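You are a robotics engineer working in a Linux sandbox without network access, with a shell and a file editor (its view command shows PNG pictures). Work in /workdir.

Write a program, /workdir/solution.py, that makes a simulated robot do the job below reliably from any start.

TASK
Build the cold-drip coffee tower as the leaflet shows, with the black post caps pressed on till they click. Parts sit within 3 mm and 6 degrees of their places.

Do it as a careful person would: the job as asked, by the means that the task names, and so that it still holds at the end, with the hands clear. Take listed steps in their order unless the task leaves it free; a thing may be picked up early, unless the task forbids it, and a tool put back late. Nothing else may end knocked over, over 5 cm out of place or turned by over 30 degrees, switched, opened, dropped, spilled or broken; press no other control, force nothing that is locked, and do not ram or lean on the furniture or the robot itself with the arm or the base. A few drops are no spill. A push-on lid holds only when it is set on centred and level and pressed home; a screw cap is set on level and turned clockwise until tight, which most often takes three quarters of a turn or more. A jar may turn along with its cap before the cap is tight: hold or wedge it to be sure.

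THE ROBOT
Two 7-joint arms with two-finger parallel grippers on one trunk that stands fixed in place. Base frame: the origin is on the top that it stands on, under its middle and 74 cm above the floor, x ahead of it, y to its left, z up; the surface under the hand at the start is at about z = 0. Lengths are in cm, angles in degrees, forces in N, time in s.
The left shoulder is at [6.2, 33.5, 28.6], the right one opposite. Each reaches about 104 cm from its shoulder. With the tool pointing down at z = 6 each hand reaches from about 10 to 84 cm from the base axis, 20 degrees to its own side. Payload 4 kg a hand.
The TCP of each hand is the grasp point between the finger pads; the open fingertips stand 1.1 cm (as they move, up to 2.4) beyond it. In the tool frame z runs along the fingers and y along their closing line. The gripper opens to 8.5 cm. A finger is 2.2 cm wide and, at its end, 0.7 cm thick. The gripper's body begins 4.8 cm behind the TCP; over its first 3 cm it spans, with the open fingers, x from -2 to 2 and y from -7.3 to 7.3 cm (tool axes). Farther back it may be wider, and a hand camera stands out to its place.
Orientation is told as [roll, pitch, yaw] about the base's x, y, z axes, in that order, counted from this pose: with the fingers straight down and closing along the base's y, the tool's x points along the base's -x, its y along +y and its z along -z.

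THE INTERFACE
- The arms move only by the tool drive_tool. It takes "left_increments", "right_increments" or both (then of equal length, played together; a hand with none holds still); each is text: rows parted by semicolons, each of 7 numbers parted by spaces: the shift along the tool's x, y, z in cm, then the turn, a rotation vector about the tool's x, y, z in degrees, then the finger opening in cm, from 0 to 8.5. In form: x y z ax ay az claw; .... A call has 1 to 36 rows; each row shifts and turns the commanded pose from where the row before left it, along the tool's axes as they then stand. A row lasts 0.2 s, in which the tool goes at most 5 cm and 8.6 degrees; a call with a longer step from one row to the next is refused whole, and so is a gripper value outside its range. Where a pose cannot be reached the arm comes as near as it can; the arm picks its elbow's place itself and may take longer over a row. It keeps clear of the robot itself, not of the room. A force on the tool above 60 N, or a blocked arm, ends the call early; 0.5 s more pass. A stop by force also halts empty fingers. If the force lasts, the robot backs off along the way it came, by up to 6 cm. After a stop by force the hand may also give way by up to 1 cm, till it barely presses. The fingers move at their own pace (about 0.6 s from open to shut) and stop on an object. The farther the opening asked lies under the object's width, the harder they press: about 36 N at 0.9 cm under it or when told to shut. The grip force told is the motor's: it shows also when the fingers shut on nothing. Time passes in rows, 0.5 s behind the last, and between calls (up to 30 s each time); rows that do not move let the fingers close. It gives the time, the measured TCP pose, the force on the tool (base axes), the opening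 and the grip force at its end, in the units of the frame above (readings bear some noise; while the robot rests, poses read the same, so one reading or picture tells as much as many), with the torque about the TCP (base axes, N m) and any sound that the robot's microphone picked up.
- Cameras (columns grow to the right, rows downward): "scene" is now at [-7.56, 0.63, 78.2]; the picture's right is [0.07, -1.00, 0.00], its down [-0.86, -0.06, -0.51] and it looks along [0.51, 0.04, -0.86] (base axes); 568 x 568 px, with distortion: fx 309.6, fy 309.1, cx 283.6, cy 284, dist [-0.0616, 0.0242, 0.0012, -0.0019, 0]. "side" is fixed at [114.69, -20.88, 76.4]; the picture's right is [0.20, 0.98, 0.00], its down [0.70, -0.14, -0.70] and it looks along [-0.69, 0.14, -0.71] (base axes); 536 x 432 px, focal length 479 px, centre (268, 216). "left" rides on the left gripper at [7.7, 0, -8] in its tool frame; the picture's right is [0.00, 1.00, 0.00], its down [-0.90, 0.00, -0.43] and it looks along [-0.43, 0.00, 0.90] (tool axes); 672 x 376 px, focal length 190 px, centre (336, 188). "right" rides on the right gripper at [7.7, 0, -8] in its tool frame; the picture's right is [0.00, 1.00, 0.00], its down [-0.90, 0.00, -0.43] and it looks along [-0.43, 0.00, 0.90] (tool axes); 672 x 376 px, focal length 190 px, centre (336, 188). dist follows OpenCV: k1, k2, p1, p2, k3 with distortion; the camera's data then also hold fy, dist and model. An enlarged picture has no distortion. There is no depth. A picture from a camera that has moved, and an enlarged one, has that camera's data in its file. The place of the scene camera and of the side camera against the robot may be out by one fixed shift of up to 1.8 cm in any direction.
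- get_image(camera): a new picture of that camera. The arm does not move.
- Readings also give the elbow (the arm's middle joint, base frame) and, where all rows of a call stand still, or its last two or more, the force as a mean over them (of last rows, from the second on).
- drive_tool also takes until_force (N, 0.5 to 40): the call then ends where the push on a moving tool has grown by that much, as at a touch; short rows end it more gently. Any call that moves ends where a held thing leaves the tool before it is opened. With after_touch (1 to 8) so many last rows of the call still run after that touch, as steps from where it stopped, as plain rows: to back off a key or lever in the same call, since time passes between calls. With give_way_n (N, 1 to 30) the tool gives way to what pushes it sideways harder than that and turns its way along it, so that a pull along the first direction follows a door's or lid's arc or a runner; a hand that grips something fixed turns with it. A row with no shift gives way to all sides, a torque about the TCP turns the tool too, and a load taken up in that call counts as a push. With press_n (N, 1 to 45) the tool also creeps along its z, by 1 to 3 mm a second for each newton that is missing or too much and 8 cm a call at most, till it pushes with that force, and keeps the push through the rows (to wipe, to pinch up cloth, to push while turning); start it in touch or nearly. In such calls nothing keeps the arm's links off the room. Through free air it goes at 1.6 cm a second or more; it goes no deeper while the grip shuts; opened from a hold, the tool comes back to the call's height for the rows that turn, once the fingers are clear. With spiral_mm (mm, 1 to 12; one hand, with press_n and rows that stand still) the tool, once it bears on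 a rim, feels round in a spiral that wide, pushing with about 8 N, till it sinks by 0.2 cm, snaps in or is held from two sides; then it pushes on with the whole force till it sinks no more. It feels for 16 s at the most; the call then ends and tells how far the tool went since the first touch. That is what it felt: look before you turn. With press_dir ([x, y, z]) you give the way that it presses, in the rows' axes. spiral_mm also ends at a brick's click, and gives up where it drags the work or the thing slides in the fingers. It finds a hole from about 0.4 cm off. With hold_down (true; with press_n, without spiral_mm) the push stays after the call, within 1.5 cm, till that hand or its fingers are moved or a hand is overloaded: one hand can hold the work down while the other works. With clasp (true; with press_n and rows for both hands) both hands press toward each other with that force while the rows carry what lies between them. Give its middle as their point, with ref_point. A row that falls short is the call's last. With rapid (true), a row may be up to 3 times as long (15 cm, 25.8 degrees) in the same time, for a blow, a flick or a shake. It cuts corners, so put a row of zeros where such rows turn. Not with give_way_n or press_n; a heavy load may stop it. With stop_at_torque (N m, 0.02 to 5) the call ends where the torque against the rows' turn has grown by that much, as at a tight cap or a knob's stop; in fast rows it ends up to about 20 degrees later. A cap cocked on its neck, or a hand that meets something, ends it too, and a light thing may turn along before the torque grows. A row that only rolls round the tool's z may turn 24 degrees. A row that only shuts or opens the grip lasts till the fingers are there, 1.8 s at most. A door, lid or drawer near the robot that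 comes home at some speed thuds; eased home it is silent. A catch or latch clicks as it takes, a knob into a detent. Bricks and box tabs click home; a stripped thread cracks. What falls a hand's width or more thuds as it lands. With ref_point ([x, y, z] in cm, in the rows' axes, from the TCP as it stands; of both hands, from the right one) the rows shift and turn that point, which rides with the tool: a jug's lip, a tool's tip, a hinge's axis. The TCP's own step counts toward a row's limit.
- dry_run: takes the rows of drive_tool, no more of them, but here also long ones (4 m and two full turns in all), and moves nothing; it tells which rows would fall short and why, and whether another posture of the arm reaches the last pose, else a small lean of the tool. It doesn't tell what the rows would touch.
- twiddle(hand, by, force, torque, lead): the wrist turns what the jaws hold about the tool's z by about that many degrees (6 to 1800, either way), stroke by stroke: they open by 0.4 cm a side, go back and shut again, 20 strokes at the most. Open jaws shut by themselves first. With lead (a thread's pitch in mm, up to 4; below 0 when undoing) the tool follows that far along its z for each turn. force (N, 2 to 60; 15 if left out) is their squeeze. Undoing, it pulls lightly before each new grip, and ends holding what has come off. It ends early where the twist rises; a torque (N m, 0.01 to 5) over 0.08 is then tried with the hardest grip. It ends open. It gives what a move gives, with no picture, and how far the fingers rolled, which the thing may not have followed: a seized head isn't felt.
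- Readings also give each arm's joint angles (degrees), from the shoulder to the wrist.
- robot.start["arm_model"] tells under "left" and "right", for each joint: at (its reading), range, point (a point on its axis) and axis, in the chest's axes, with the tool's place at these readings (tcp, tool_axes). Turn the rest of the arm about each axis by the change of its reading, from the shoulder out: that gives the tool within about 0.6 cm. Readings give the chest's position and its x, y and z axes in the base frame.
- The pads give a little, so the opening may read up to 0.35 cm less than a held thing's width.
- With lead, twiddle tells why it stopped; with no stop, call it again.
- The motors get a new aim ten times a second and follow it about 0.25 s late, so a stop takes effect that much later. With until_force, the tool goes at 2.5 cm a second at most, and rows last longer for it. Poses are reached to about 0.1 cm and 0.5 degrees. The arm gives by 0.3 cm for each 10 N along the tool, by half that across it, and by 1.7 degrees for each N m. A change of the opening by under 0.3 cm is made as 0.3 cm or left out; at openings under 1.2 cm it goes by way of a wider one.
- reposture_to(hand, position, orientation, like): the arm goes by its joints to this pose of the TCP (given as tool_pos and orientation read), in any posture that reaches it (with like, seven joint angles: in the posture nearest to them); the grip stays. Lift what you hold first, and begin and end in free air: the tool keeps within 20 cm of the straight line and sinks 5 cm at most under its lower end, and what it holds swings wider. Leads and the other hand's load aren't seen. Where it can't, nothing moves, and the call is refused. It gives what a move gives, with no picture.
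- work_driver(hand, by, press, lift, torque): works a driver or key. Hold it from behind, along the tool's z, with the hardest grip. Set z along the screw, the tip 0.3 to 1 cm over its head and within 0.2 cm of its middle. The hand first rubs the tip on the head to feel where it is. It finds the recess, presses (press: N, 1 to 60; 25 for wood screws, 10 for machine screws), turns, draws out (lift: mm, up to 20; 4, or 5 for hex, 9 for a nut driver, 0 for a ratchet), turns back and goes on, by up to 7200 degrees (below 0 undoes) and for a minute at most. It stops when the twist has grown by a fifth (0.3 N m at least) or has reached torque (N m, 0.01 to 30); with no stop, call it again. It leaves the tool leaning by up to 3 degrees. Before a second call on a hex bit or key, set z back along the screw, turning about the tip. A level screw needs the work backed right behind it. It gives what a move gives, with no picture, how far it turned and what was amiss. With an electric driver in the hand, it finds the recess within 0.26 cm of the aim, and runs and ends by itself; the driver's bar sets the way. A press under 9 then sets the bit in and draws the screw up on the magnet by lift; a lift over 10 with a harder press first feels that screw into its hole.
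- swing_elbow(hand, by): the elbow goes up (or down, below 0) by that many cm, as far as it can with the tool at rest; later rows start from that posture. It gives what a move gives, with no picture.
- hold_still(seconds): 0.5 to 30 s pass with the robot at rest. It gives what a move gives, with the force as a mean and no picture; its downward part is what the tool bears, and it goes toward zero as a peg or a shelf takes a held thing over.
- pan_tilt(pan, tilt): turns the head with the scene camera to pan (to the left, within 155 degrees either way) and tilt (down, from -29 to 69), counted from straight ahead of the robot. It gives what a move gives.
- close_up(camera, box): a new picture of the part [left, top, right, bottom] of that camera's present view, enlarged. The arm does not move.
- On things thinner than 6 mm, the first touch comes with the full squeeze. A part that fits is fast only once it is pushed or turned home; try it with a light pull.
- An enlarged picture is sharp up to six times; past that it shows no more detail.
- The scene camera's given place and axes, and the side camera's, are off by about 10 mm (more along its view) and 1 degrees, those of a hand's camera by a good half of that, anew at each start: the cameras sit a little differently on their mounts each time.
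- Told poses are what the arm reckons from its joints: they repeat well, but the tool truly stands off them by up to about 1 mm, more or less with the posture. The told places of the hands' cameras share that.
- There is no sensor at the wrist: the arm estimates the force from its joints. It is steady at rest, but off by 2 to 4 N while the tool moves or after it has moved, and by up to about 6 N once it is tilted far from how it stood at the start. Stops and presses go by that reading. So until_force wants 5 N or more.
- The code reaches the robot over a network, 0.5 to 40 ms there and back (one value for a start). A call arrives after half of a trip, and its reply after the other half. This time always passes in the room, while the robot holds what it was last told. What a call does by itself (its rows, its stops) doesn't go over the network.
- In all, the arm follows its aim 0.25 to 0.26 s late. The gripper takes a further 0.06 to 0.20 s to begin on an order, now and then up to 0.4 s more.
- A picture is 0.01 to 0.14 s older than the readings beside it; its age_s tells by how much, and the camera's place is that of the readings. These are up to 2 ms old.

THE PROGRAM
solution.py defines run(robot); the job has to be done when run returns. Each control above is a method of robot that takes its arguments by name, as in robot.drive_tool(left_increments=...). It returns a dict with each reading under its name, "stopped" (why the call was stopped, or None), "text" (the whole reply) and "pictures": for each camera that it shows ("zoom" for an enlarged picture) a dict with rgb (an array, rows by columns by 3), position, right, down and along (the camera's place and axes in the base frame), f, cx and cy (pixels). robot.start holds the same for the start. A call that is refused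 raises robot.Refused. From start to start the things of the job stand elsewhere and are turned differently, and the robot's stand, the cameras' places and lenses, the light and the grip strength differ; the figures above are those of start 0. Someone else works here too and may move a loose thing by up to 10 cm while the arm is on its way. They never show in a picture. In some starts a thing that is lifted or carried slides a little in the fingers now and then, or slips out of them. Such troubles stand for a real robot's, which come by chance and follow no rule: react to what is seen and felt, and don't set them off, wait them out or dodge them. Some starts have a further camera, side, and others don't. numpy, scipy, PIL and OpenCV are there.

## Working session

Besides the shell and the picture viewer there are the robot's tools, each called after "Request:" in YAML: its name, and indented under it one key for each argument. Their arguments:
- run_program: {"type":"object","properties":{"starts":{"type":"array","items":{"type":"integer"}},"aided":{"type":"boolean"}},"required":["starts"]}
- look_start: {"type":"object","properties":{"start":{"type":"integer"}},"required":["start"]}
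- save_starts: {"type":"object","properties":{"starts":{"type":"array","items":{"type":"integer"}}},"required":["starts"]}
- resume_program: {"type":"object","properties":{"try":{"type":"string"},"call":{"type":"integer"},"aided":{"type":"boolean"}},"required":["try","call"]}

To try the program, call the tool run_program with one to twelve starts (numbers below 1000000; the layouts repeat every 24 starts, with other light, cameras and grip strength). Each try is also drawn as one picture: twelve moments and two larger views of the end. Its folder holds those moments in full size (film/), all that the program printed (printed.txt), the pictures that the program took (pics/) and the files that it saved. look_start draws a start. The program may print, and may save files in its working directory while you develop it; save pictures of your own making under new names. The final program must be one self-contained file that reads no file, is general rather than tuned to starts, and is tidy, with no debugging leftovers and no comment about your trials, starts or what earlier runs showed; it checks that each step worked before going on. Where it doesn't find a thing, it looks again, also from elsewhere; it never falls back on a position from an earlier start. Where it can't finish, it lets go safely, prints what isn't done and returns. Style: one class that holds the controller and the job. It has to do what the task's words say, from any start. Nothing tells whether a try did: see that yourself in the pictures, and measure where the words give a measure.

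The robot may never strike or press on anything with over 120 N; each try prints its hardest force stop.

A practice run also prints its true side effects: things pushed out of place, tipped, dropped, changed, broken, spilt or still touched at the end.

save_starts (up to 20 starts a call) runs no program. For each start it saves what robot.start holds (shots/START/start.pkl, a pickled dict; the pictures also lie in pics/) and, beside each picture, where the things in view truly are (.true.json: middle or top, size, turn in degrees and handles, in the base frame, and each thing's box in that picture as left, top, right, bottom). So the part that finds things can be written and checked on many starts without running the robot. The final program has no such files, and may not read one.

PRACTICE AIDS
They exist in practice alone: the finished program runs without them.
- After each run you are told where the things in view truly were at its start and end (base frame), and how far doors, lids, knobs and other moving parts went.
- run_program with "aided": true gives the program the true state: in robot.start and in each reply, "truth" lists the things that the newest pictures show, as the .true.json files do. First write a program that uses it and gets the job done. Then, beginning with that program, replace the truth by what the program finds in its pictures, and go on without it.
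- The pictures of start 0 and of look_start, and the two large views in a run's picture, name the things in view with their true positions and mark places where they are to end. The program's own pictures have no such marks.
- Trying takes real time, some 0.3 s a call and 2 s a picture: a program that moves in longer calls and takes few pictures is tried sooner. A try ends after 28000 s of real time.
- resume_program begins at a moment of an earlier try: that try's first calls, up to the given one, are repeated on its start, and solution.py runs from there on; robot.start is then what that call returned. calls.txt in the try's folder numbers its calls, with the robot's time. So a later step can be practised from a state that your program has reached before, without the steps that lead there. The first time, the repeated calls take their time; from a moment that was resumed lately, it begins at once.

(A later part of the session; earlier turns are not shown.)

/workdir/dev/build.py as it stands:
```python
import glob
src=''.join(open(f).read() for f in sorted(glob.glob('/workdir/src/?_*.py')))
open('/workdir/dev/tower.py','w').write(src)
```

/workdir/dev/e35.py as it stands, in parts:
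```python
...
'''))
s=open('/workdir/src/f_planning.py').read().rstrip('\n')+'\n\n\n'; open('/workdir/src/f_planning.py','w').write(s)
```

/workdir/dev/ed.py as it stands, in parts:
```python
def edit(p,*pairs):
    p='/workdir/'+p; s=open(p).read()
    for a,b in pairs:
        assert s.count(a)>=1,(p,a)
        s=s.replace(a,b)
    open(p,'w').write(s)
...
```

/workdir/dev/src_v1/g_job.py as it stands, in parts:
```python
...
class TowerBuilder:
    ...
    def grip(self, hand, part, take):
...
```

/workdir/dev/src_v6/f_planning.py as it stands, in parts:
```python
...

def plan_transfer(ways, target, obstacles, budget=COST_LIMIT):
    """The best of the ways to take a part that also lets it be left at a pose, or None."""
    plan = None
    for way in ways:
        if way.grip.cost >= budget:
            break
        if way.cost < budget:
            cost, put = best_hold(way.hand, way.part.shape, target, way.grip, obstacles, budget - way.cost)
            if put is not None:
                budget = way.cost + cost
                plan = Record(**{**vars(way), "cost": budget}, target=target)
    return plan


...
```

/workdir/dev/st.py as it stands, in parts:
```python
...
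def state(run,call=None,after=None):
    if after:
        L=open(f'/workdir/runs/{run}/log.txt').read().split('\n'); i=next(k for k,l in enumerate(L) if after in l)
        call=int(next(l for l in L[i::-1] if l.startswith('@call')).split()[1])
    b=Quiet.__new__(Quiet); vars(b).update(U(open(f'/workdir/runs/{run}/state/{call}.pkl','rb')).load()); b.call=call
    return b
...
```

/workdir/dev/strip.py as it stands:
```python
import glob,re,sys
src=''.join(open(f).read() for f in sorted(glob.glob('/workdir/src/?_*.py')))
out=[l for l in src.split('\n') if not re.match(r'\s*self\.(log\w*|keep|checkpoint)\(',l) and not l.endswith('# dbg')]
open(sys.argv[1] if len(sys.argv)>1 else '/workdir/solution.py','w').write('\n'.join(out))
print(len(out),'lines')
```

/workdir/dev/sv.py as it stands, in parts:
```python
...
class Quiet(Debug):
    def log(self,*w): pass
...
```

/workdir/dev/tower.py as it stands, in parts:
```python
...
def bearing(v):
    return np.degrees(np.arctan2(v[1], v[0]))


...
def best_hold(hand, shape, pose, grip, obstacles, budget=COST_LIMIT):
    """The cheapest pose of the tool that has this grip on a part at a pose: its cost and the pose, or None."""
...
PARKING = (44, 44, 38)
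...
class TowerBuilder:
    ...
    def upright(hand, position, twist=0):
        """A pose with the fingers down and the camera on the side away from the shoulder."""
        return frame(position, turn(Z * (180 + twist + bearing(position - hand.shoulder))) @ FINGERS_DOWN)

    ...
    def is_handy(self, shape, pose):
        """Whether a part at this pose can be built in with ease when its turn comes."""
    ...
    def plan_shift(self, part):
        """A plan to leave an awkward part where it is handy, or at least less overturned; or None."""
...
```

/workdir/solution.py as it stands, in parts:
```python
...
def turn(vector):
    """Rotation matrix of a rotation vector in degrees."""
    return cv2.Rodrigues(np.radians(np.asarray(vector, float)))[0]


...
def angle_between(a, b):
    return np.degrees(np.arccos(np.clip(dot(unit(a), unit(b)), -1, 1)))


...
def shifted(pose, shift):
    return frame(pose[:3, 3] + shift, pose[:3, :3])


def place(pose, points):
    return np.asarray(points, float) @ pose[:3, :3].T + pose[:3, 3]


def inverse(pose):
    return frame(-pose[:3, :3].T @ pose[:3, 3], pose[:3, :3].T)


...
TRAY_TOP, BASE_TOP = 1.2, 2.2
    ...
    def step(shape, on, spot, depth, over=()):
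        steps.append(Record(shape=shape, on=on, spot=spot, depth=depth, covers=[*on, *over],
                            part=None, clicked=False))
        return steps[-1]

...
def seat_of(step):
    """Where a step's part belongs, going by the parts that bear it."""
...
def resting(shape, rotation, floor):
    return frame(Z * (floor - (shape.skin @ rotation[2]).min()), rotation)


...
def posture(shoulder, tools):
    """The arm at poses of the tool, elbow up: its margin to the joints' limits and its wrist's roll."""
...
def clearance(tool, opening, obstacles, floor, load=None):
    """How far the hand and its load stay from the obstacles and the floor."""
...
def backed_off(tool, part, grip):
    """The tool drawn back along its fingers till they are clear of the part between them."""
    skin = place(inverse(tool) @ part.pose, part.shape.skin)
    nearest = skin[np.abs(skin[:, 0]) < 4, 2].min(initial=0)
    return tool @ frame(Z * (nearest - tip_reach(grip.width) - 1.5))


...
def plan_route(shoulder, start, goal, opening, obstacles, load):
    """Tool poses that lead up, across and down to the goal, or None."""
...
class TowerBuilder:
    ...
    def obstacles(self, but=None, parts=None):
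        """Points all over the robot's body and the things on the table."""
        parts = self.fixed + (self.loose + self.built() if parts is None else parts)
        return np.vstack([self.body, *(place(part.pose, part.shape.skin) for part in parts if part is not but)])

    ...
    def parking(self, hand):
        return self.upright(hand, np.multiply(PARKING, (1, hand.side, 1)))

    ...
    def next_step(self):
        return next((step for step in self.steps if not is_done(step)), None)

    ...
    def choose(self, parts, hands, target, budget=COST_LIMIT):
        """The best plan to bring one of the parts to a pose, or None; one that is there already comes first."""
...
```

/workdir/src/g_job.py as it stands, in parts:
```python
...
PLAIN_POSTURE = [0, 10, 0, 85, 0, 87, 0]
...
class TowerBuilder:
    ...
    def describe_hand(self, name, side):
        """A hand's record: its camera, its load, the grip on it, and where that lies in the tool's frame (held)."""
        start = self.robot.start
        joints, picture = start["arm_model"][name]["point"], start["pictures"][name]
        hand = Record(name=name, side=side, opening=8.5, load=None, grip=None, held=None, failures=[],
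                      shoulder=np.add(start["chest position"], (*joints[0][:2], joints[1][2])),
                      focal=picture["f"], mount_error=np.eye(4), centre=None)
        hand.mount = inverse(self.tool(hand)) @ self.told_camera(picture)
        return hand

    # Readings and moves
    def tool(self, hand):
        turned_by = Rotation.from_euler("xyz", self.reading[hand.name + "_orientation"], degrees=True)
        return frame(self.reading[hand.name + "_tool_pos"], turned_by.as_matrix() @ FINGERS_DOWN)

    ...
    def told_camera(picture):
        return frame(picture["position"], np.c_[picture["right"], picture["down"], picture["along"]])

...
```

```bash
cd /workdir; cp dev/solution_v6.py solution.py; grep -n "@call\|hand, t" runs/040_start211/log.txt | head -12; cat > dev/g35.py <<'EOF'
from st import *
import time,sys
L=open('/workdir/runs/040_start211/log.txt').read().split('\n')
i=[k for k,l in enumerate(L) if l.startswith('walnut post,')][2]
call=int(next(l for l in L[i::-1] if l.startswith('@call')).split()[1])
b=state('040_start211',call); step=b.next_step(); post=next(p for p in b.loose if p.shape is step.shape)
rng=np.random.default_rng(1); n=bad=none=0; t=time.time(); B=[]
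while n<40:
    xy=rng.uniform((52,-22),(64,8)); R=turn(Z*rng.uniform(0,360))@turn(X*90)
    p=resting(post.shape,R,0); post.pose=shifted(p,np.r_[xy-place(p,post.shape.middle)[:2],0])
    sk=place(post.pose,post.shape.skin)
    if cKDTree(b.obstacles(but=post)).query(sk)[0].min()<.2 or np.abs(place(inverse(b.base.pose),sk)[:,:2]).max(1).min()<9.1: continue
    n+=1; plan=b.choose([post],b.hands,seat_of(step))
    if plan is None: none+=1; continue
    h=plan.hand; clear=backed_off(plan.take,post,plan.grip)
    r=plan_route(h.shoulder,b.parking(h),clear,plan.grip.opening,b.obstacles(),None)
    if r is None:
        bad+=1; B.append(post.pose)
        print(xy.round(1),h.name,f'cost {plan.cost:.1f} lean {angle_between(plan.take[:3,2],-Z):.0f}','posture take',np.round(posture(h.shoulder,plan.take),0),'clear',np.round(posture(h.shoulder,clear),0),'room',round(clearance(clear,plan.grip.opening,b.obstacles(),TRAY_TOP),2))
print(n,'tried',none,'no plan',bad,'no route',round(time.time()-t),'s'); pickle.dump((call,B),open('/tmp/bad.pkl','wb'))
EOF
cd dev; python3 g35.py
```

```text
1:@call 0 troubled False real 0
7:@call 83 troubled False real 325
8:carafe, left hand, t 89.7 [-11.1, 11.0, 6.7, 80.5, -1.3, 88.6, 1.4]
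23:@call 111 troubled False real 377
24:walnut post, right hand, t 155.9 [0.1, 11.4, 20.7, 80.7, -3.8, 88.6, 4.4]
40:@call 141 troubled False real 437
41:walnut post, right hand, t 201.4 [36.9, 11.9, -4.6, 112.7, 1.1, 55.9, 3.0]
55:@call 168 troubled False real 488
56:walnut post, right hand, t 243.2 [27.1, 19.6, 0.0, 101.6, 0.1, 58.8, 17.8]
71:@call 196 troubled False real 538
72:walnut shelf, right hand, t 281.1 [39.1, 25.4, -3.1, 92.8, 1.8, 61.6, 2.3]
94:@call 229 troubled False real 593
[ 63.4 -12.6] left cost 19.4 lean 30 posture take [  1. -81.] clear [  0. -82.] room 2.88
[ 54.3 -19.6] left cost 25.7 lean 30 posture take [   2. -104.] clear [  -0. -102.] room 1.37
[ 60.3 -16.6] right cost 27.0 lean 30 posture take [  6. -27.] clear [ -3. -30.] room 2.55
[ 60.4 -18.1] right cost 27.7 lean 30 posture take [  5. -23.] clear [ -6. -27.] room 2.55
[ 63.6 -10. ] left cost 27.0 lean 0 posture take [  5. -54.] clear [  3. -54.] room 2.78
40 tried 5 no plan 5 no route 58 s
```

```bash
cd /workdir; rm -rf dev/src_v6; cp -r src dev/src_v6; grep -n "parking(" src/*.py dev/debug.py dev/sv.py; cat > dev/g36.py <<'EOF'
from st import *
import time,sys
def park(b,h): return b.upright(h,np.multiply(PARKING,(1,h.side,1)))
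def load(run,name,k):
    L=open(f'/workdir/runs/{run}/log.txt').read().split('\n')
    i=[n for n,l in enumerate(L) if l.startswith(name+',')][k]
    b=state(run,int(next(l for l in L[i::-1] if l.startswith('@call')).split()[1]))
    for h in b.hands: h.parking=park(b,h); h.failures=[]
    return b
for run,name,k,N in [('040_start211','walnut post',2,30),('040_start133','brass post',1,24),('040_start135','post cap',1,14),('040_start132','water funnel',0,12)]:
    b=load(run,name,k); step=b.next_step(); part=next(p for p in b.loose if p.shape is step.shape)
    rng=np.random.default_rng(1); n=0; C=Counter(); t=time.time()
    while n<N:
        xy=rng.uniform((28,-30),(66,22)); R=turn(Z*rng.uniform(0,360))@turn(X*90)
        p=resting(part.shape,R,0); part.pose=shifted(p,np.r_[xy-place(p,part.shape.middle)[:2],0]); sk=place(part.pose,part.shape.skin)
        if cKDTree(b.obstacles(but=part)).query(sk)[0].min()<.3 or np.abs(place(inverse(b.base.pose),sk)[:,:2]).max(1).min()<9.1: continue
        n+=1; plan=None if b.is_handy(part.shape,part.pose) else b.plan_shift(part); kind='shift'
        if not plan: plan=b.choose([part],b.hands,seat_of(step)); kind='direct'
        if not plan: C['none']+=1; continue
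        h=plan.hand; o=b.obstacles(but=part)
        if plan_route(h.shoulder,h.parking,backed_off(plan.take,part,plan.grip),plan.grip.opening,b.obstacles(),None) is None: C[kind+' NO WAY IN']+=1; continue
        put=best_hold(h,part.shape,plan.target,plan.grip,o,np.inf)[1]; ld=place(inverse(plan.grip.tool),part.shape.skin)
        goal=shifted(put,(2.5+(step.depth if kind=='direct' else 0))*Z)
        ok=any(plan_route(h.shoulder,s,goal,plan.grip.width,o,ld) for s in (shifted(plan.take,5*Z),h.parking))
        C[kind+(' ok' if ok else ' NO CARRY')]+=1
    print(name,dict(C),f'{(time.time()-t)/N:.1f} s each',flush=True)
EOF
cd dev; timeout 560 python3 g36.py
```

```text
src/g_job.py:154:    def parking(self, hand):
src/g_job.py:160:        goal = self.parking(hand)
src/g_job.py:169:        return self.is_at(hand, self.parking(hand), 1.2, 5)
src/g_job.py:175:                self.travel(hand, self.parking(hand))
walnut post {'shift ok': 22, 'direct ok': 7, 'direct NO CARRY': 1} 3.9 s each
brass post {'direct ok': 19, 'shift NO CARRY': 1, 'shift ok': 3, 'none': 1} 1.9 s each
post cap {'shift ok': 6, 'direct ok': 6, 'none': 2} 2.4 s each
water funnel {'direct ok': 11, 'direct NO WAY IN': 1} 2.2 s each
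```

```bash
cd /workdir/dev; cat > e37.py <<'EOF'
from ed import *
edit('src/f_planning.py',
('''def plan_transfer(ways, target''','''def can_get_to(way, obstacles):
    """Whether the hand has a free route from its parking place to this way of taking a part."""
    hand, clear = way.hand, backed_off(way.take, way.part, way.grip)
    return plan_route(hand.shoulder, hand.parking, clear, way.grip.opening, obstacles, None) is not None


def plan_transfer(ways, target'''),
('''            if put is not None:
''','''            if put is not None and can_get_to(way, obstacles):
'''))
edit('src/g_job.py',
('''        hand.mount = inverse(self.tool(hand)) @ self.told_camera(picture)
''','''        hand.mount = inverse(self.tool(hand)) @ self.told_camera(picture)
        hand.parking = self.upright(hand, np.multiply(PARKING, (1, side, 1)))
'''),
('''    def parking(self, hand):
        return self.upright(hand, np.multiply(PARKING, (1, hand.side, 1)))

''',''),
('''        goal = self.parking(hand)
        self.reading = self.robot.reposture_to(hand=hand.name, position=goal[:3, 3].tolist(), like=PLAIN_POSTURE,
                                               orientation=[0, 0, float(bearing(-goal[:3, 0]))])
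''','''        self.reading = self.robot.reposture_to(hand=hand.name, position=hand.parking[:3, 3].tolist(),
                                               orientation=[0, 0, float(bearing(-hand.parking[:3, 0]))],
                                               like=PLAIN_POSTURE)
'''),
('self.parking(hand)','hand.parking'))
EOF
python3 e37.py; sed -i 's/^b=state(\(.*\)); step=/b=state(\1); [setattr(h,"parking",b.upright(h,np.multiply(PARKING,(1,h.side,1)))) for h in b.hands]; step=/; s/b.parking(h)/h.parking/' g35.py; (python3 g35.py > /tmp/g35.txt 2>&1 &) ; timeout 570 python3 g36.py; cat /tmp/g35.txt
```

```text
walnut post {'shift ok': 22, 'direct ok': 7, 'direct NO CARRY': 1} 6.2 s each
brass post {'direct ok': 19, 'shift NO CARRY': 1, 'shift ok': 3, 'none': 1} 3.6 s each
post cap {'shift ok': 6, 'direct ok': 6, 'none': 2} 3.1 s each
water funnel {'direct ok': 12} 7.4 s each
40 tried 10 no plan 0 no route 145 s
```

```bash
cd /workdir/dev; cat > g37.py <<'EOF'
from st import *
import time,tower,sys
real=tower.can_get_to; refused=[]
def spy(way,o):
    r=real(way,o)
    if not r: refused.append(way.part.shape.name)
    return r
tower.can_get_to=spy
def prep(b):
    for h in b.hands: h.parking=b.upright(h,np.multiply(PARKING,(1,h.side,1)))
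    return b
if sys.argv[1]=='bad':
    b=prep(state('040_start211',168)); step=b.next_step(); post=next(p for p in b.loose if p.shape is step.shape)
    rng=np.random.default_rng(1); n=0; C=Counter()
    while n<40:
        xy=rng.uniform((52,-22),(64,8)); R=turn(Z*rng.uniform(0,360))@turn(X*90)
        p=resting(post.shape,R,0); post.pose=shifted(p,np.r_[xy-place(p,post.shape.middle)[:2],0]); sk=place(post.pose,post.shape.skin)
        if cKDTree(b.obstacles(but=post)).query(sk)[0].min()<.2 or np.abs(place(inverse(b.base.pose),sk)[:,:2]).max(1).min()<9.1: continue
        n+=1
        if b.choose([post],b.hands,seat_of(step)) is None: C['shift' if b.plan_shift(post) else 'none']+=1
    print('without a direct plan:',dict(C))
else:
  for run in sys.argv[1:]:
    L=open(f'/workdir/runs/{run}/log.txt').read().split('\n'); t=time.time(); refused.clear(); n=none=0
    for call in [int(l.split()[1]) for l in L if l.startswith('@call') and 'False' in l][1:]:
        b=prep(state(run,call)); step=b.next_step()
        if step.part or any(h.load for h in b.hands): continue
        if n==0: awkward=[p.shape.name for p in b.loose if not b.is_handy(p.shape,p.pose)]
        n+=1; none+=b.choose([p for p in b.loose if p.shape is step.shape],b.hands,seat_of(step)) is None
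    print(run,n,'picks, none',none,'refused',dict(Counter(refused)),'awkward',awkward,'shifts then',sum('shift to' in l for l in L),f'{time.time()-t:.0f} s',flush=True)
EOF
(python3 g37.py bad > /tmp/a.txt 2>&1; python3 g37.py 037_start124 037_start125 037_start126 037_start127 037_start128 >> /tmp/a.txt 2>&1 ) & timeout 560 python3 g37.py 040_start132 040_start133 040_start134 040_start135 040_start136 040_start137 040_start211 037_start129 037_start130; wait; cat /tmp/a.txt
```

```text
040_start132 17 picks, none 0 refused {} awkward [] shifts then 0 16 s
040_start133 17 picks, none 0 refused {'post cap': 21} awkward [] shifts then 0 44 s
040_start134 19 picks, none 0 refused {} awkward [] shifts then 0 18 s
040_start135 17 picks, none 0 refused {'post cap': 1} awkward [] shifts then 0 22 s
040_start136 20 picks, none 0 refused {} awkward [] shifts then 1 35 s
040_start137 18 picks, none 0 refused {} awkward [] shifts then 0 16 s
040_start211 18 picks, none 0 refused {} awkward [] shifts then 0 18 s
037_start129 18 picks, none 0 refused {'maple shelf': 2, 'post cap': 3, 'brass post': 3, 'brass dripper': 2} awkward [] shifts then 0 36 s
037_start130 18 picks, none 0 refused {'walnut shelf': 2} awkward [] shifts then 0 13 s
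without a direct plan: {'shift': 8, 'none': 2}
037_start124 18 picks, none 0 refused {'post cap': 16, 'maple shelf': 1} awkward [] shifts then 0 43 s
037_start125 17 picks, none 0 refused {'post cap': 1} awkward [] shifts then 0 20 s
037_start126 18 picks, none 0 refused {'water funnel': 4} awkward [] shifts then 0 24 s
037_start127 18 picks, none 0 refused {} awkward [] shifts then 0 12 s
037_start128 17 picks, none 0 refused {'walnut post': 3} awkward [] shifts then 0 14 s
```

```bash
cd /workdir/dev; cat > g38.py <<'EOF'
from st import *
import tower,sys
real=tower.can_get_to
for run in sys.argv[1:]:
    L=open(f'/workdir/runs/{run}/log.txt').read().split('\n'); n=0; diff=[]
    for call in [int(l.split()[1]) for l in L if l.startswith('@call') and 'False' in l][1:]:
        b=state(run,call); step=b.next_step()
        for h in b.hands: h.parking=b.upright(h,np.multiply(PARKING,(1,h.side,1)))
        if step.part or any(h.load for h in b.hands): continue
        P=[]
        for f in (real,lambda *a:True):
            tower.can_get_to=f; P.append(b.choose([p for p in b.loose if p.shape is step.shape],b.hands,seat_of(step)))
        n+=1
        if not np.allclose(P[0].take,P[1].take): diff.append((call,step.shape.name,*[(p.hand.name,round(float(p.cost),1)) for p in P]))
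    print(run,n,'picks, changed:',diff,flush=True)
EOF
python3 g38.py 040_start133 040_start135 037_start129 037_start130 > /tmp/a.txt & python3 g38.py 037_start124 037_start125 037_start126 037_start128; wait; cat /tmp/a.txt
```

```text
037_start124 18 picks, changed: []
037_start125 17 picks, changed: []
037_start126 18 picks, changed: []
037_start128 17 picks, changed: []
040_start133 17 picks, changed: []
040_start135 17 picks, changed: []
037_start129 18 picks, changed: []
037_start130 18 picks, changed: []
```

```bash
cd /workdir; n=$(grep -n "does not sit" runs/040_start136/log.txt | cut -d: -f1); sed -n "$((n-22)),$((n+24))p" runs/040_start136/log.txt | cut -c1-170
```

```text
   confirm 0.62 [ 0.01 -0.02  0.01]
   grip 1.95 27.2 [-0.7, -1.5, 0.5] [0.03 0.05 0.07]
   held 0.62 w 1.95 foot [ 0.03  0.02 -0.03] turn [ 0.3  0.1 -0. ]
   bearer base [45.3  -5.16  1.3 ] tilt 0.2 0.70 moved [-0.01 -0.01 -0.01]
   held 0.62 w 1.95 foot [-0.07  0.04  0.  ] turn [-0.  -0.1 -0. ]
   held 0.58 w 1.95 foot [-0.01 -0.03 -0.  ] turn [-0.1  0.1  0. ]
      settle [-0.07  0.05  0.09] [-0.  -0.1 -0.1]
      settle [ 0.08 -0.03 -0.03] [-0.  -0.1  0.4]
      settle [-0.04  0.08 -0.04] [-0.  -0.1 -0.2]
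   touch at [-0.   -0.04  1.22] [-0.8, 0.3, -1.8] lean 0
   held 0.55 w 1.95 foot [-0.12 -0.01  0.  ] turn [ 0.  -0.6 -0. ]
   pressing [ 49.36 -10.51  11.75] [-1.7, 1.5, 14.0]
   pressed to {} [0.48 0.19 1.11] [-0.3, 1.9, 8.2]
   held 0.55 w 1.91 foot [-0.75  0.01 -0.14] turn [-0.1 -5.7 -0.1]
   SPIRAL ['the right tool went since the first touch: [-0.17, 0.27, -1.24]']
stopped: stopped in row 8 (right hand): it sank and bears again, or is held from two sides; the commanded pose is now the measured one
   pressing [ 49.06 -10.3   10.54] [-2.2, 0.2, -0.4]
   pressed to {'spiral_mm': 4} [-0.54 -0.24  0.04] [-2.4, 0.3, -0.5]
   relocate 0.54 tint 0.92 [ 0.08  0.   -0.02]
   check walnut post [-0.47 -0.24  0.01] tilt 2.4
   TRUE walnut post | right [ 3.5 -5.6] 7.5 0 own [ 3.26 -5.7 ]
   bearer base [45.29 -5.14  1.29] tilt 0.2 0.65 moved [-0.02  0.01 -0.01]
SETBACK the walnut post does not sit in its place 346.6
@call 264 troubled True real 1114
base [45.18 -5.17 -0.02] 0.40 old 0.41
stock 15 of 15 spots [97, 17, 2]
   S  walnut post [ 48.56 -10.7    7.48] tilt 0.1 score 0.55 merit 0.55 rival 0.19
   S  funnel lid [63.51 39.16  2.4 ] tilt 23.4 score 0.57 merit 0.51 rival 0.21
   relocate 0.69 tint 0.97 [ 0.19 -0.01 -0.01]
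   check carafe [-0.02  0.03  0.06] tilt 0.1
   TRUE coffee carafe | right [0. 0.] 6.2 0 own [-0.    0.05]
   relocate 0.78 tint 0.89 [ 0.03 -0.    0.06]
   check walnut post [ 0.05 -0.04  0.06] tilt 0.1
   TRUE walnut post | right [-6.6 -0.3] 7.5 0 own [-6.55 -0.22]
@call 335 troubled False real 1281
   relocate 0.80 tint 0.87 [ 0.22 -0.03 -0.04]
   check walnut post [0.02 0.03 0.  ] tilt 0.1
   TRUE walnut post | right [ 3.5 -5.6] 7.5 0 own [ 3.49 -5.57]
@call 339 troubled False real 1286
walnut post, right hand, t 422.4 [20.1, 18.1, -9.4, 108.7, 3.6, 53.5, -3.5]
   relocate 0.77 tint 0.90 [ 0.08 -0.   -0.02]
   walnut post [ 44.49 -35.04   7.78] tilt 0.1 cost 0.0 grip 0.0 pitch 0 lean 0
      settle [ 0.08 -0.07  0.08] [-0.3 -0.1 -0.1]
   confirm 0.73 [-0.03  0.01  0.01]
   confirm 0.56 [-0.   -0.   -0.01]
   grip 1.99 27.4 [-0.6, -1.8, -1.8] [ 0.03 -0.01 -0.05]
   held 0.60 w 1.99 foot [ 0.02 -0.02 -0.02] turn [0.3 0.1 0. ]
```

```bash
cd /workdir; python3 dev/strip.py; python3 - <<'EOF'
import ast,re
s=open('/workdir/solution.py').read(); t=ast.parse(s)
print('long',[i for i,l in enumerate(s.split('\n'),1) if len(l)>120],'dbg',re.findall(r'.*(?:describe\(|self\.log|self\.keep|checkpoint|truth|open\().*',s),'classes',[n.name for n in ast.walk(t) if isinstance(n,ast.ClassDef)])
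EOF
diff dev/solution_v6.py solution.py; cp solution.py dev/solution_v7.py; cp -r src dev/src_v7
```

```text
1852 lines
long [] dbg [] classes ['TowerBuilder']
923a924,929
> def can_get_to(way, obstacles):
>     """Whether the hand has a free route from its parking place to this way of taking a part."""
>     hand, clear = way.hand, backed_off(way.take, way.part, way.grip)
>     return plan_route(hand.shoulder, hand.parking, clear, way.grip.opening, obstacles, None) is not None
> 
> 
932c938
<             if put is not None:
---
>             if put is not None and can_get_to(way, obstacles):
1063a1070
>         hand.parking = self.upright(hand, np.multiply(PARKING, (1, side, 1)))
1169,1171d1175
<     def parking(self, hand):
<         return self.upright(hand, np.multiply(PARKING, (1, hand.side, 1)))
< 
1175,1177c1179,1181
<         goal = self.parking(hand)
<         self.reading = self.robot.reposture_to(hand=hand.name, position=goal[:3, 3].tolist(), like=PLAIN_POSTURE,
<                                                orientation=[0, 0, float(bearing(-goal[:3, 0]))])
---
>         self.reading = self.robot.reposture_to(hand=hand.name, position=hand.parking[:3, 3].tolist(),
>                                                orientation=[0, 0, float(bearing(-hand.parking[:3, 0]))],
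>                                                like=PLAIN_POSTURE)
1184c1188
<         return self.is_at(hand, self.parking(hand), 1.2, 5)
---
>         return self.is_at(hand, hand.parking, 1.2, 5)
1190c1194
<                 self.travel(hand, self.parking(hand))
---
>                 self.travel(hand, hand.parking)
```

Request:
run_program:
  starts: [212,213,214,215,216,217]

```text
start 212: the program ran to its end; ended at 795 s after 609 calls; force stops 0; side effects: none; picture: runs/041_start212/film.png
truly, at the start (base frame, cm): coffee tower base middle [46.3, -4.7, 1.3], turned 86.0 degrees; walnut post middle [44.5, -46.0, 7.8], turned 90.0 degrees; brass post middle [38.0, -43.3, 6.6], turned 90.0 degrees; walnut post middle [44.5, -40.5, 7.8], turned 90.0 degrees; brass post middle [38.0, -37.8, 6.6], turned 90.0 degrees; walnut post middle [44.5, -35.0, 7.8], turned 90.0 degrees; brass post middle [38.0, -32.3, 6.6], turned 90.0 degrees; walnut shelf middle [56.8, -40.9, 2.5], turned 90.0 degrees; maple shelf middle [54.2, -30.5, 2.5], turned 150.0 degrees; coffee carafe middle [37.1, 13.8, 4.6], turned 11.0 degrees; brewing cup middle [47.8, 28.2, 5.0], turned 81.0 degrees; steel filter middle [54.8, 26.7, 4.8], turned 145.0 degrees; brass dripper middle [46.0, 15.9, 3.2], turned -144.0 degrees; water funnel middle [45.9, 39.1, 5.6], turned -9.0 degrees; funnel lid middle [64.2, 34.3, 2.8], turned -108.0 degrees; post cap middle [45.0, -29.0, 2.3], turned 0.0 degrees
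truly, at the end (base frame, cm): coffee tower base middle [46.3, -4.7, 1.3], turned 86.0 degrees; walnut post middle [39.7, -4.3, 7.5], turned -157.0 degrees; brass post middle [50.0, 0.8, 18.7], turned 176.0 degrees; walnut post middle [49.3, -10.6, 7.5], turned -154.0 degrees; brass post middle [39.8, -4.3, 18.7], turned -167.0 degrees; walnut post middle [49.9, 0.8, 7.5], turned 127.0 degrees; brass post middle [49.3, -10.6, 18.7], turned 116.0 degrees; walnut shelf middle [44.6, -4.7, 12.2], turned 87.0 degrees; maple shelf middle [47.1, -6.2, 23.2], turned -153.0 degrees; coffee carafe middle [46.3, -4.6, 6.2], turned 21.0 degrees; brewing cup middle [46.3, -4.8, 14.9], turned 60.0 degrees; steel filter middle [46.3, -4.8, 16.7], turned 103.0 degrees; brass dripper middle [46.4, -4.8, 23.3], turned -107.0 degrees; water funnel middle [46.4, -4.7, 28.4], turned -68.0 degrees; funnel lid middle [46.4, -4.7, 33.6], turned -137.0 degrees; post cap middle [50.0, 0.8, 24.8], turned -8.0 degrees
The tower is built.

start 213: the program ran to its end; ended at 812 s after 622 calls; force stops 0; side effects: none; picture: runs/041_start213/film.png
truly, at the start (base frame, cm): coffee tower base middle [44.2, -3.2, 1.3], turned 91.0 degrees; walnut post middle [44.5, -46.0, 7.8], turned 90.0 degrees; brass post middle [38.0, -43.3, 6.6], turned 90.0 degrees; walnut post middle [44.5, -40.5, 7.8], turned 90.0 degrees; brass post middle [38.0, -37.8, 6.6], turned 90.0 degrees; walnut post middle [44.5, -35.0, 7.8], turned 90.0 degrees; brass post middle [38.0, -32.3, 6.6], turned 90.0 degrees; walnut shelf middle [56.8, -40.9, 2.5], turned 90.0 degrees; maple shelf middle [54.2, -30.5, 2.5], turned 150.0 degrees; coffee carafe middle [57.7, 17.3, 5.2], turned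 140.0 degrees; brewing cup middle [48.7, 25.1, 5.0], turned 91.0 degrees; steel filter middle [36.8, 9.3, 4.2], turned 118.0 degrees; brass dripper middle [40.3, 19.9, 3.2], turned 152.0 degrees; water funnel middle [37.8, 29.1, 5.6], turned 30.0 degrees; funnel lid middle [69.9, 11.4, 1.6], turned -128.0 degrees; post cap middle [45.0, -29.0, 2.3], turned 0.0 degrees
truly, at the end (base frame, cm): coffee tower base middle [44.3, -3.2, 1.3], turned 91.0 degrees; walnut post middle [37.7, -3.3, 7.5], turned -157.0 degrees; brass post middle [47.5, 2.7, 18.7], turned -159.0 degrees; walnut post middle [47.4, 2.6, 7.5], turned 146.0 degrees; brass post middle [47.7, -8.7, 18.7], turned 123.0 degrees; walnut post middle [47.6, -8.8, 7.5], turned -137.0 degrees; brass post middle [37.7, -3.2, 18.7], turned 79.0 degrees; walnut shelf middle [42.6, -3.2, 12.2], turned 91.0 degrees; maple shelf middle [45.2, -4.6, 23.2], turned -149.0 degrees; coffee carafe middle [44.2, -3.2, 6.2], turned 115.0 degrees; brewing cup middle [44.2, -3.2, 14.9], turned 63.0 degrees; steel filter middle [44.2, -3.1, 16.7], turned 68.0 degrees; brass dripper middle [44.3, -3.2, 23.3], turned 163.0 degrees; water funnel middle [44.3, -3.2, 28.4], turned -10.0 degrees; funnel lid middle [44.3, -3.2, 33.6], turned -159.0 degrees; post cap middle [47.5, 2.7, 24.8], turned 23.0 degrees
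The tower is built.

start 214: the program ran to its end; ended at 1255 s after 1090 calls; force stops 0; side effects: none; picture: runs/041_start214/film.png
truly, at the start (base frame, cm): coffee tower base middle [43.1, -8.3, 1.3], turned 89.0 degrees; walnut post middle [44.5, -46.0, 7.8], turned 90.0 degrees; brass post middle [38.0, -43.3, 6.6], turned 90.0 degrees; walnut post middle [44.5, -40.5, 7.8], turned 90.0 degrees; brass post middle [38.0, -37.8, 6.6], turned 90.0 degrees; walnut post middle [44.5, -35.0, 7.8], turned 90.0 degrees; brass post middle [38.0, -32.3, 6.6], turned 90.0 degrees; walnut shelf middle [56.8, -40.9, 2.5], turned 90.0 degrees; maple shelf middle [54.2, -30.5, 2.5], turned 150.0 degrees; coffee carafe middle [43.4, 16.7, 5.2], turned 68.0 degrees; brewing cup middle [47.0, 25.5, 5.0], turned 90.0 degrees; steel filter middle [56.4, 13.2, 4.8], turned -172.0 degrees; brass dripper middle [45.3, 8.1, 2.0], turned -68.0 degrees; water funnel middle [51.0, 34.1, 5.6], turned 87.0 degrees; funnel lid middle [47.8, 42.9, 1.6], turned 110.0 degrees; post cap middle [45.0, -29.0, 2.3], turned 0.0 degrees
truly, at the end (base frame, cm): coffee tower base middle [43.1, -8.3, 1.3], turned 89.0 degrees; walnut post middle [36.5, -8.2, 7.5], turned 155.0 degrees; brass post middle [38.0, -43.3, 6.6], turned 90.0 degrees; walnut post middle [46.3, -14.1, 7.5], turned 130.0 degrees; brass post middle [38.0, -37.8, 6.6], turned 90.0 degrees; walnut post middle [46.5, -2.7, 7.5], turned 125.0 degrees; brass post middle [38.0, -32.3, 6.6], turned 90.0 degrees; walnut shelf middle [56.8, -40.9, 2.5], turned 90.0 degrees; maple shelf middle [54.2, -30.5, 2.5], turned 150.0 degrees; coffee carafe middle [43.1, -8.3, 6.2], turned 66.0 degrees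; brewing cup middle [47.0, 25.5, 5.0], turned 90.0 degrees; steel filter middle [56.4, 13.2, 4.8], turned -172.0 degrees; brass dripper middle [45.3, 8.1, 2.0], turned -68.0 degrees; water funnel middle [51.0, 34.1, 5.6], turned 87.0 degrees; funnel lid middle [47.8, 42.9, 1.6], turned 110.0 degrees; post cap middle [45.0, -29.0, 2.3], turned 0.0 degrees
Setback at the walnut shelf: no walnut shelf is in sight and reach
Setback at the walnut shelf: no walnut shelf is in sight and reach
Setback at the walnut shelf: no walnut shelf is in sight and reach
Setback at the walnut shelf: the left hand finds no place to look from
Setback at the walnut shelf: no walnut shelf is in sight and reach
Setback at the walnut shelf: no walnut shelf is in sight and reach
Setback at the walnut shelf: the walnut shelf has gone from its place
Setback at the walnut shelf: no walnut shelf is in sight and reach
Setback at the walnut shelf: no walnut shelf is in sight and reach
Setback at the walnut shelf: no walnut shelf is in sight and reach
Setback at the walnut shelf: no walnut shelf is in sight and reach
Setback at the walnut shelf: no walnut shelf is in sight and reach
Not built in: walnut shelf, brewing cup, steel filter, brass post, brass post, brass post, maple shelf, post cap, post cap, post cap, brass dripper, water funnel, funnel lid

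start 215: the program ran to its end; ended at 1663 s after 1150 calls; force stops 0; side effects: none; picture: runs/041_start215/film.png
truly, at the start (base frame, cm): coffee tower base middle [44.1, -6.7, 1.3], turned 124.0 degrees; walnut post middle [70.8, -36.0, 7.8], turned 137.0 degrees; brass post middle [64.4, -38.9, 6.6], turned 137.0 degrees; walnut post middle [66.8, -32.3, 7.8], turned 137.0 degrees; brass post middle [60.4, -35.2, 6.6], turned 137.0 degrees; walnut post middle [62.8, -28.5, 7.8], turned 137.0 degrees; brass post middle [56.4, -31.5, 6.6], turned 137.0 degrees; walnut shelf middle [75.5, -23.5, 2.5], turned 137.0 degrees; maple shelf middle [66.1, -18.4, 2.5], turned -163.0 degrees; coffee carafe middle [30.1, 2.3, 4.7], turned 111.0 degrees; brewing cup middle [22.3, 16.2, 5.0], turned 135.0 degrees; steel filter middle [33.9, 16.6, 4.8], turned 16.0 degrees; brass dripper middle [28.7, 28.3, 2.6], turned -12.0 degrees; water funnel middle [20.0, 34.0, 4.4], turned -42.0 degrees; funnel lid middle [9.3, 16.5, 2.8], turned -26.0 degrees; post cap middle [58.7, -24.1, 2.3], turned 47.0 degrees
truly, at the end (base frame, cm): coffee tower base middle [44.1, -6.7, 1.3], turned 124.0 degrees; walnut post middle [43.6, -0.1, 7.5], turned -178.0 degrees; brass post middle [64.4, -38.9, 6.6], turned 137.0 degrees; walnut post middle [50.0, -9.6, 7.5], turned -180.0 degrees; brass post middle [60.4, -35.2, 6.6], turned 137.0 degrees; walnut post middle [38.6, -10.4, 7.5], turned -175.0 degrees; brass post middle [56.4, -31.5, 6.6], turned 137.0 degrees; walnut shelf middle [42.7, -7.7, 12.2], turned 124.0 degrees; maple shelf middle [66.1, -18.4, 2.5], turned -163.0 degrees; coffee carafe middle [44.1, -6.7, 6.2], turned 120.0 degrees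; brewing cup middle [44.1, -6.8, 14.9], turned 159.0 degrees; steel filter middle [21.5, 22.7, 2.6], turned -50.0 degrees; brass dripper middle [28.7, 28.3, 2.6], turned -12.0 degrees; water funnel middle [20.0, 34.0, 4.4], turned -42.0 degrees; funnel lid middle [9.3, 16.5, 2.8], turned -26.0 degrees; post cap middle [58.7, -24.1, 2.3], turned 47.0 degrees
Setback at the carafe: the carafe is not in the fingers
Setback at the steel filter: stopped in row 5 (left hand): the held thing left the tool; the commanded pose is now the measured one
Setback at the steel filter: no steel filter is in sight and reach
Setback at the steel filter: no steel filter is in sight and reach
Setback at the steel filter: no steel filter is in sight and reach
Setback at the steel filter: no steel filter is in sight and reach
Setback at the steel filter: no steel filter is in sight and reach
Setback at the steel filter: no steel filter is in sight and reach
Setback at the steel filter: the fingers find no room at the steel filter
Setback at the steel filter: the fingers find no room at the steel filter
Setback at the steel filter: no steel filter is in sight and reach
Setback at the steel filter: no steel filter is in sight and reach
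Setback at the steel filter: no steel filter is in sight and reach
Not built in: steel filter, brass post, brass post, brass post, maple shelf, post cap, post cap, post cap, brass dripper, water funnel, funnel lid

start 216: the simulator could not run this start; take another

start 217: the program ran to its end; ended at 804 s after 612 calls; force stops 0; side effects: none; picture: runs/041_start217/film.png
truly, at the start (base frame, cm): coffee tower base middle [45.6, -7.8, 1.3], turned 105.0 degrees; walnut post middle [44.5, -46.0, 7.8], turned 90.0 degrees; brass post middle [38.0, -43.3, 6.6], turned 90.0 degrees; walnut post middle [44.5, -40.5, 7.8], turned 90.0 degrees; brass post middle [38.0, -37.8, 6.6], turned 90.0 degrees; walnut post middle [44.5, -35.0, 7.8], turned 90.0 degrees; brass post middle [38.0, -32.3, 6.6], turned 90.0 degrees; walnut shelf middle [56.8, -40.9, 2.5], turned 90.0 degrees; maple shelf middle [54.2, -30.5, 2.5], turned 150.0 degrees; coffee carafe middle [52.8, 18.8, 5.2], turned 111.0 degrees; brewing cup middle [47.5, 27.7, 5.0], turned 95.0 degrees; steel filter middle [35.5, 17.0, 4.8], turned 175.0 degrees; brass dripper middle [54.1, 28.5, 3.2], turned -173.0 degrees; water funnel middle [64.4, 36.1, 5.6], turned 118.0 degrees; funnel lid middle [65.1, 4.1, 1.6], turned 140.0 degrees; post cap middle [45.0, -29.0, 2.3], turned 0.0 degrees
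truly, at the end (base frame, cm): coffee tower base middle [45.6, -7.8, 1.3], turned 105.0 degrees; walnut post middle [39.2, -9.5, 7.5], turned -173.0 degrees; brass post middle [47.3, -1.4, 18.7], turned -173.0 degrees; walnut post middle [50.3, -12.5, 7.5], turned 172.0 degrees; brass post middle [39.3, -9.5, 18.7], turned -175.0 degrees; walnut post middle [47.3, -1.4, 7.5], turned 119.0 degrees; brass post middle [50.3, -12.5, 18.7], turned 119.0 degrees; walnut shelf middle [44.0, -8.2, 12.2], turned 105.0 degrees; maple shelf middle [46.8, -9.0, 23.2], turned -135.0 degrees; coffee carafe middle [45.7, -7.8, 6.2], turned 77.0 degrees; brewing cup middle [45.6, -7.9, 14.9], turned 60.0 degrees; steel filter middle [45.5, -7.9, 16.7], turned 152.0 degrees; brass dripper middle [45.6, -7.9, 23.3], turned 137.0 degrees; water funnel middle [45.7, -7.8, 28.4], turned 86.0 degrees; funnel lid middle [45.6, -7.8, 33.6], turned 118.0 degrees; post cap middle [50.3, -12.5, 24.8], turned 21.0 degrees
The tower is built.
```

```bash
cd /workdir; cat dev/sv.py; ls runs/041_start214/pics | head -5; ls runs/041_start214/pics | wc -l; ls runs/041_start216 2>&1 | head
```

```text
# recorded surveys of a run, as views
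from debug import *
import glob
class Fake: pass
class Quiet(Debug):
    def log(self,*w): pass
    def keep(self,*a): pass
def recorded(run):
    """list of surveys; each is [left panoramas, right panoramas] of file lists; plus the calibration pictures"""
    fs=sorted(glob.glob(f'/workdir/runs/{run}/pics/*_zoom.json'),key=lambda f:int(os.path.basename(f).split('_')[0]))
    J=[json.load(open(f)) for f in fs]; items=[]; k=0
    while k<len(fs):
        if k+5<len(fs) and all(np.allclose(J[k]['position'],J[k+i]['position'],atol=0.3) for i in range(6)) and J[k]['cx']>900 and J[k+2]['cx']<0:
            items.append(('pan',fs[k:k+6],J[k])); k+=6
        else: items.append(('one',[fs[k]],J[k])); k+=1
    return items
def picture(item):
    ims=[cv2.imread(f[:-4]+'png')[...,::-1] for f in item[1]]
    return np.vstack([np.hstack(ims[:3]),np.hstack(ims[3:])]) if len(ims)>1 else ims[0]
def view_of(b,hand,item,dist=None):
    j=item[2]; cam=b.told_camera(j); tool=cam@inverse(hand.mount); rgb=picture(item)
    v=make_view(cam@hand.mount_error,j['f'],(j['cx'],j['cy']),rgb.shape[1::-1],tool,8.5)
    return with_picture(v,rgb,dist or tool[2,3]+8)
def setup(run):
    r=Fake(); r.start=pickle.load(open('/workdir/shots/0/start.pkl','rb')); b=Quiet(r)
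    items=recorded(run); groups=[]
    for it in items:
        if not groups or groups[-1][0][0]!=it[0]: groups.append([])
        groups[-1].append(it)
    cache=f'/workdir/runs/{run}/cal.pkl'
    if not os.path.exists(cache):
        for hand,pans,cal in zip(b.hands,groups[0:4:2],groups[1:4:2]):
            P_=[view_of(b,hand,i) for i in pans]
            base=max((p for v in P_ for p in find(BASE,upright_stances(BASE,[0]),[v],(10,-40),(80,40),2)),key=lambda p:p.score)
            base.pose=frame(base.pose[:3,3]*(1,1,0),turn(Z*bearing(base.pose[:3,0]))); views=[]
            for it in cal[:5]:
                views.append(view_of(b,hand,it,30)); b.fit_mount(hand,base,views,1.2,P_)
            b.fit_mount(hand,base,views+P_,0.4,[])
        pickle.dump((base.pose,[h.mount_error for h in b.hands]),open(cache,'wb'))
    b.base.pose,errs=pickle.load(open(cache,'rb')); b.fixed=[b.base]
    for h,e in zip(b.hands,errs): h.mount_error=e; h.centre=b.base.pose[:3,3]
    surveys=[[groups[0],groups[2]]]
    for g in groups[4:]:
        if g[0][0]=='pan':
            last=1
            for i in g:
                side=int(i[2]['position'][1]<=-3 or (last==1 and i[2]['position'][1]<10 and i is not g[0]))
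                if last==1 and side==0: surveys.append([[],[]])
                surveys[-1][side].append(i); last=side
    return b,surveys
def tours_of(b,survey): return [[view_of(b,h,i) for i in t] for h,t in zip(b.hands,survey)]
if __name__=='__main__':
    import sys
    for run in sys.argv[1:]:
        b,S=setup(run); print(run,b.base.pose[:3,3].round(2),[[len(t) for t in s] for s in S],flush=True)
000_left.json
000_left.png
000_right.json
000_right.png
000_scene.json
1480
ls: cannot access 'runs/041_start216': No such file or directory
```

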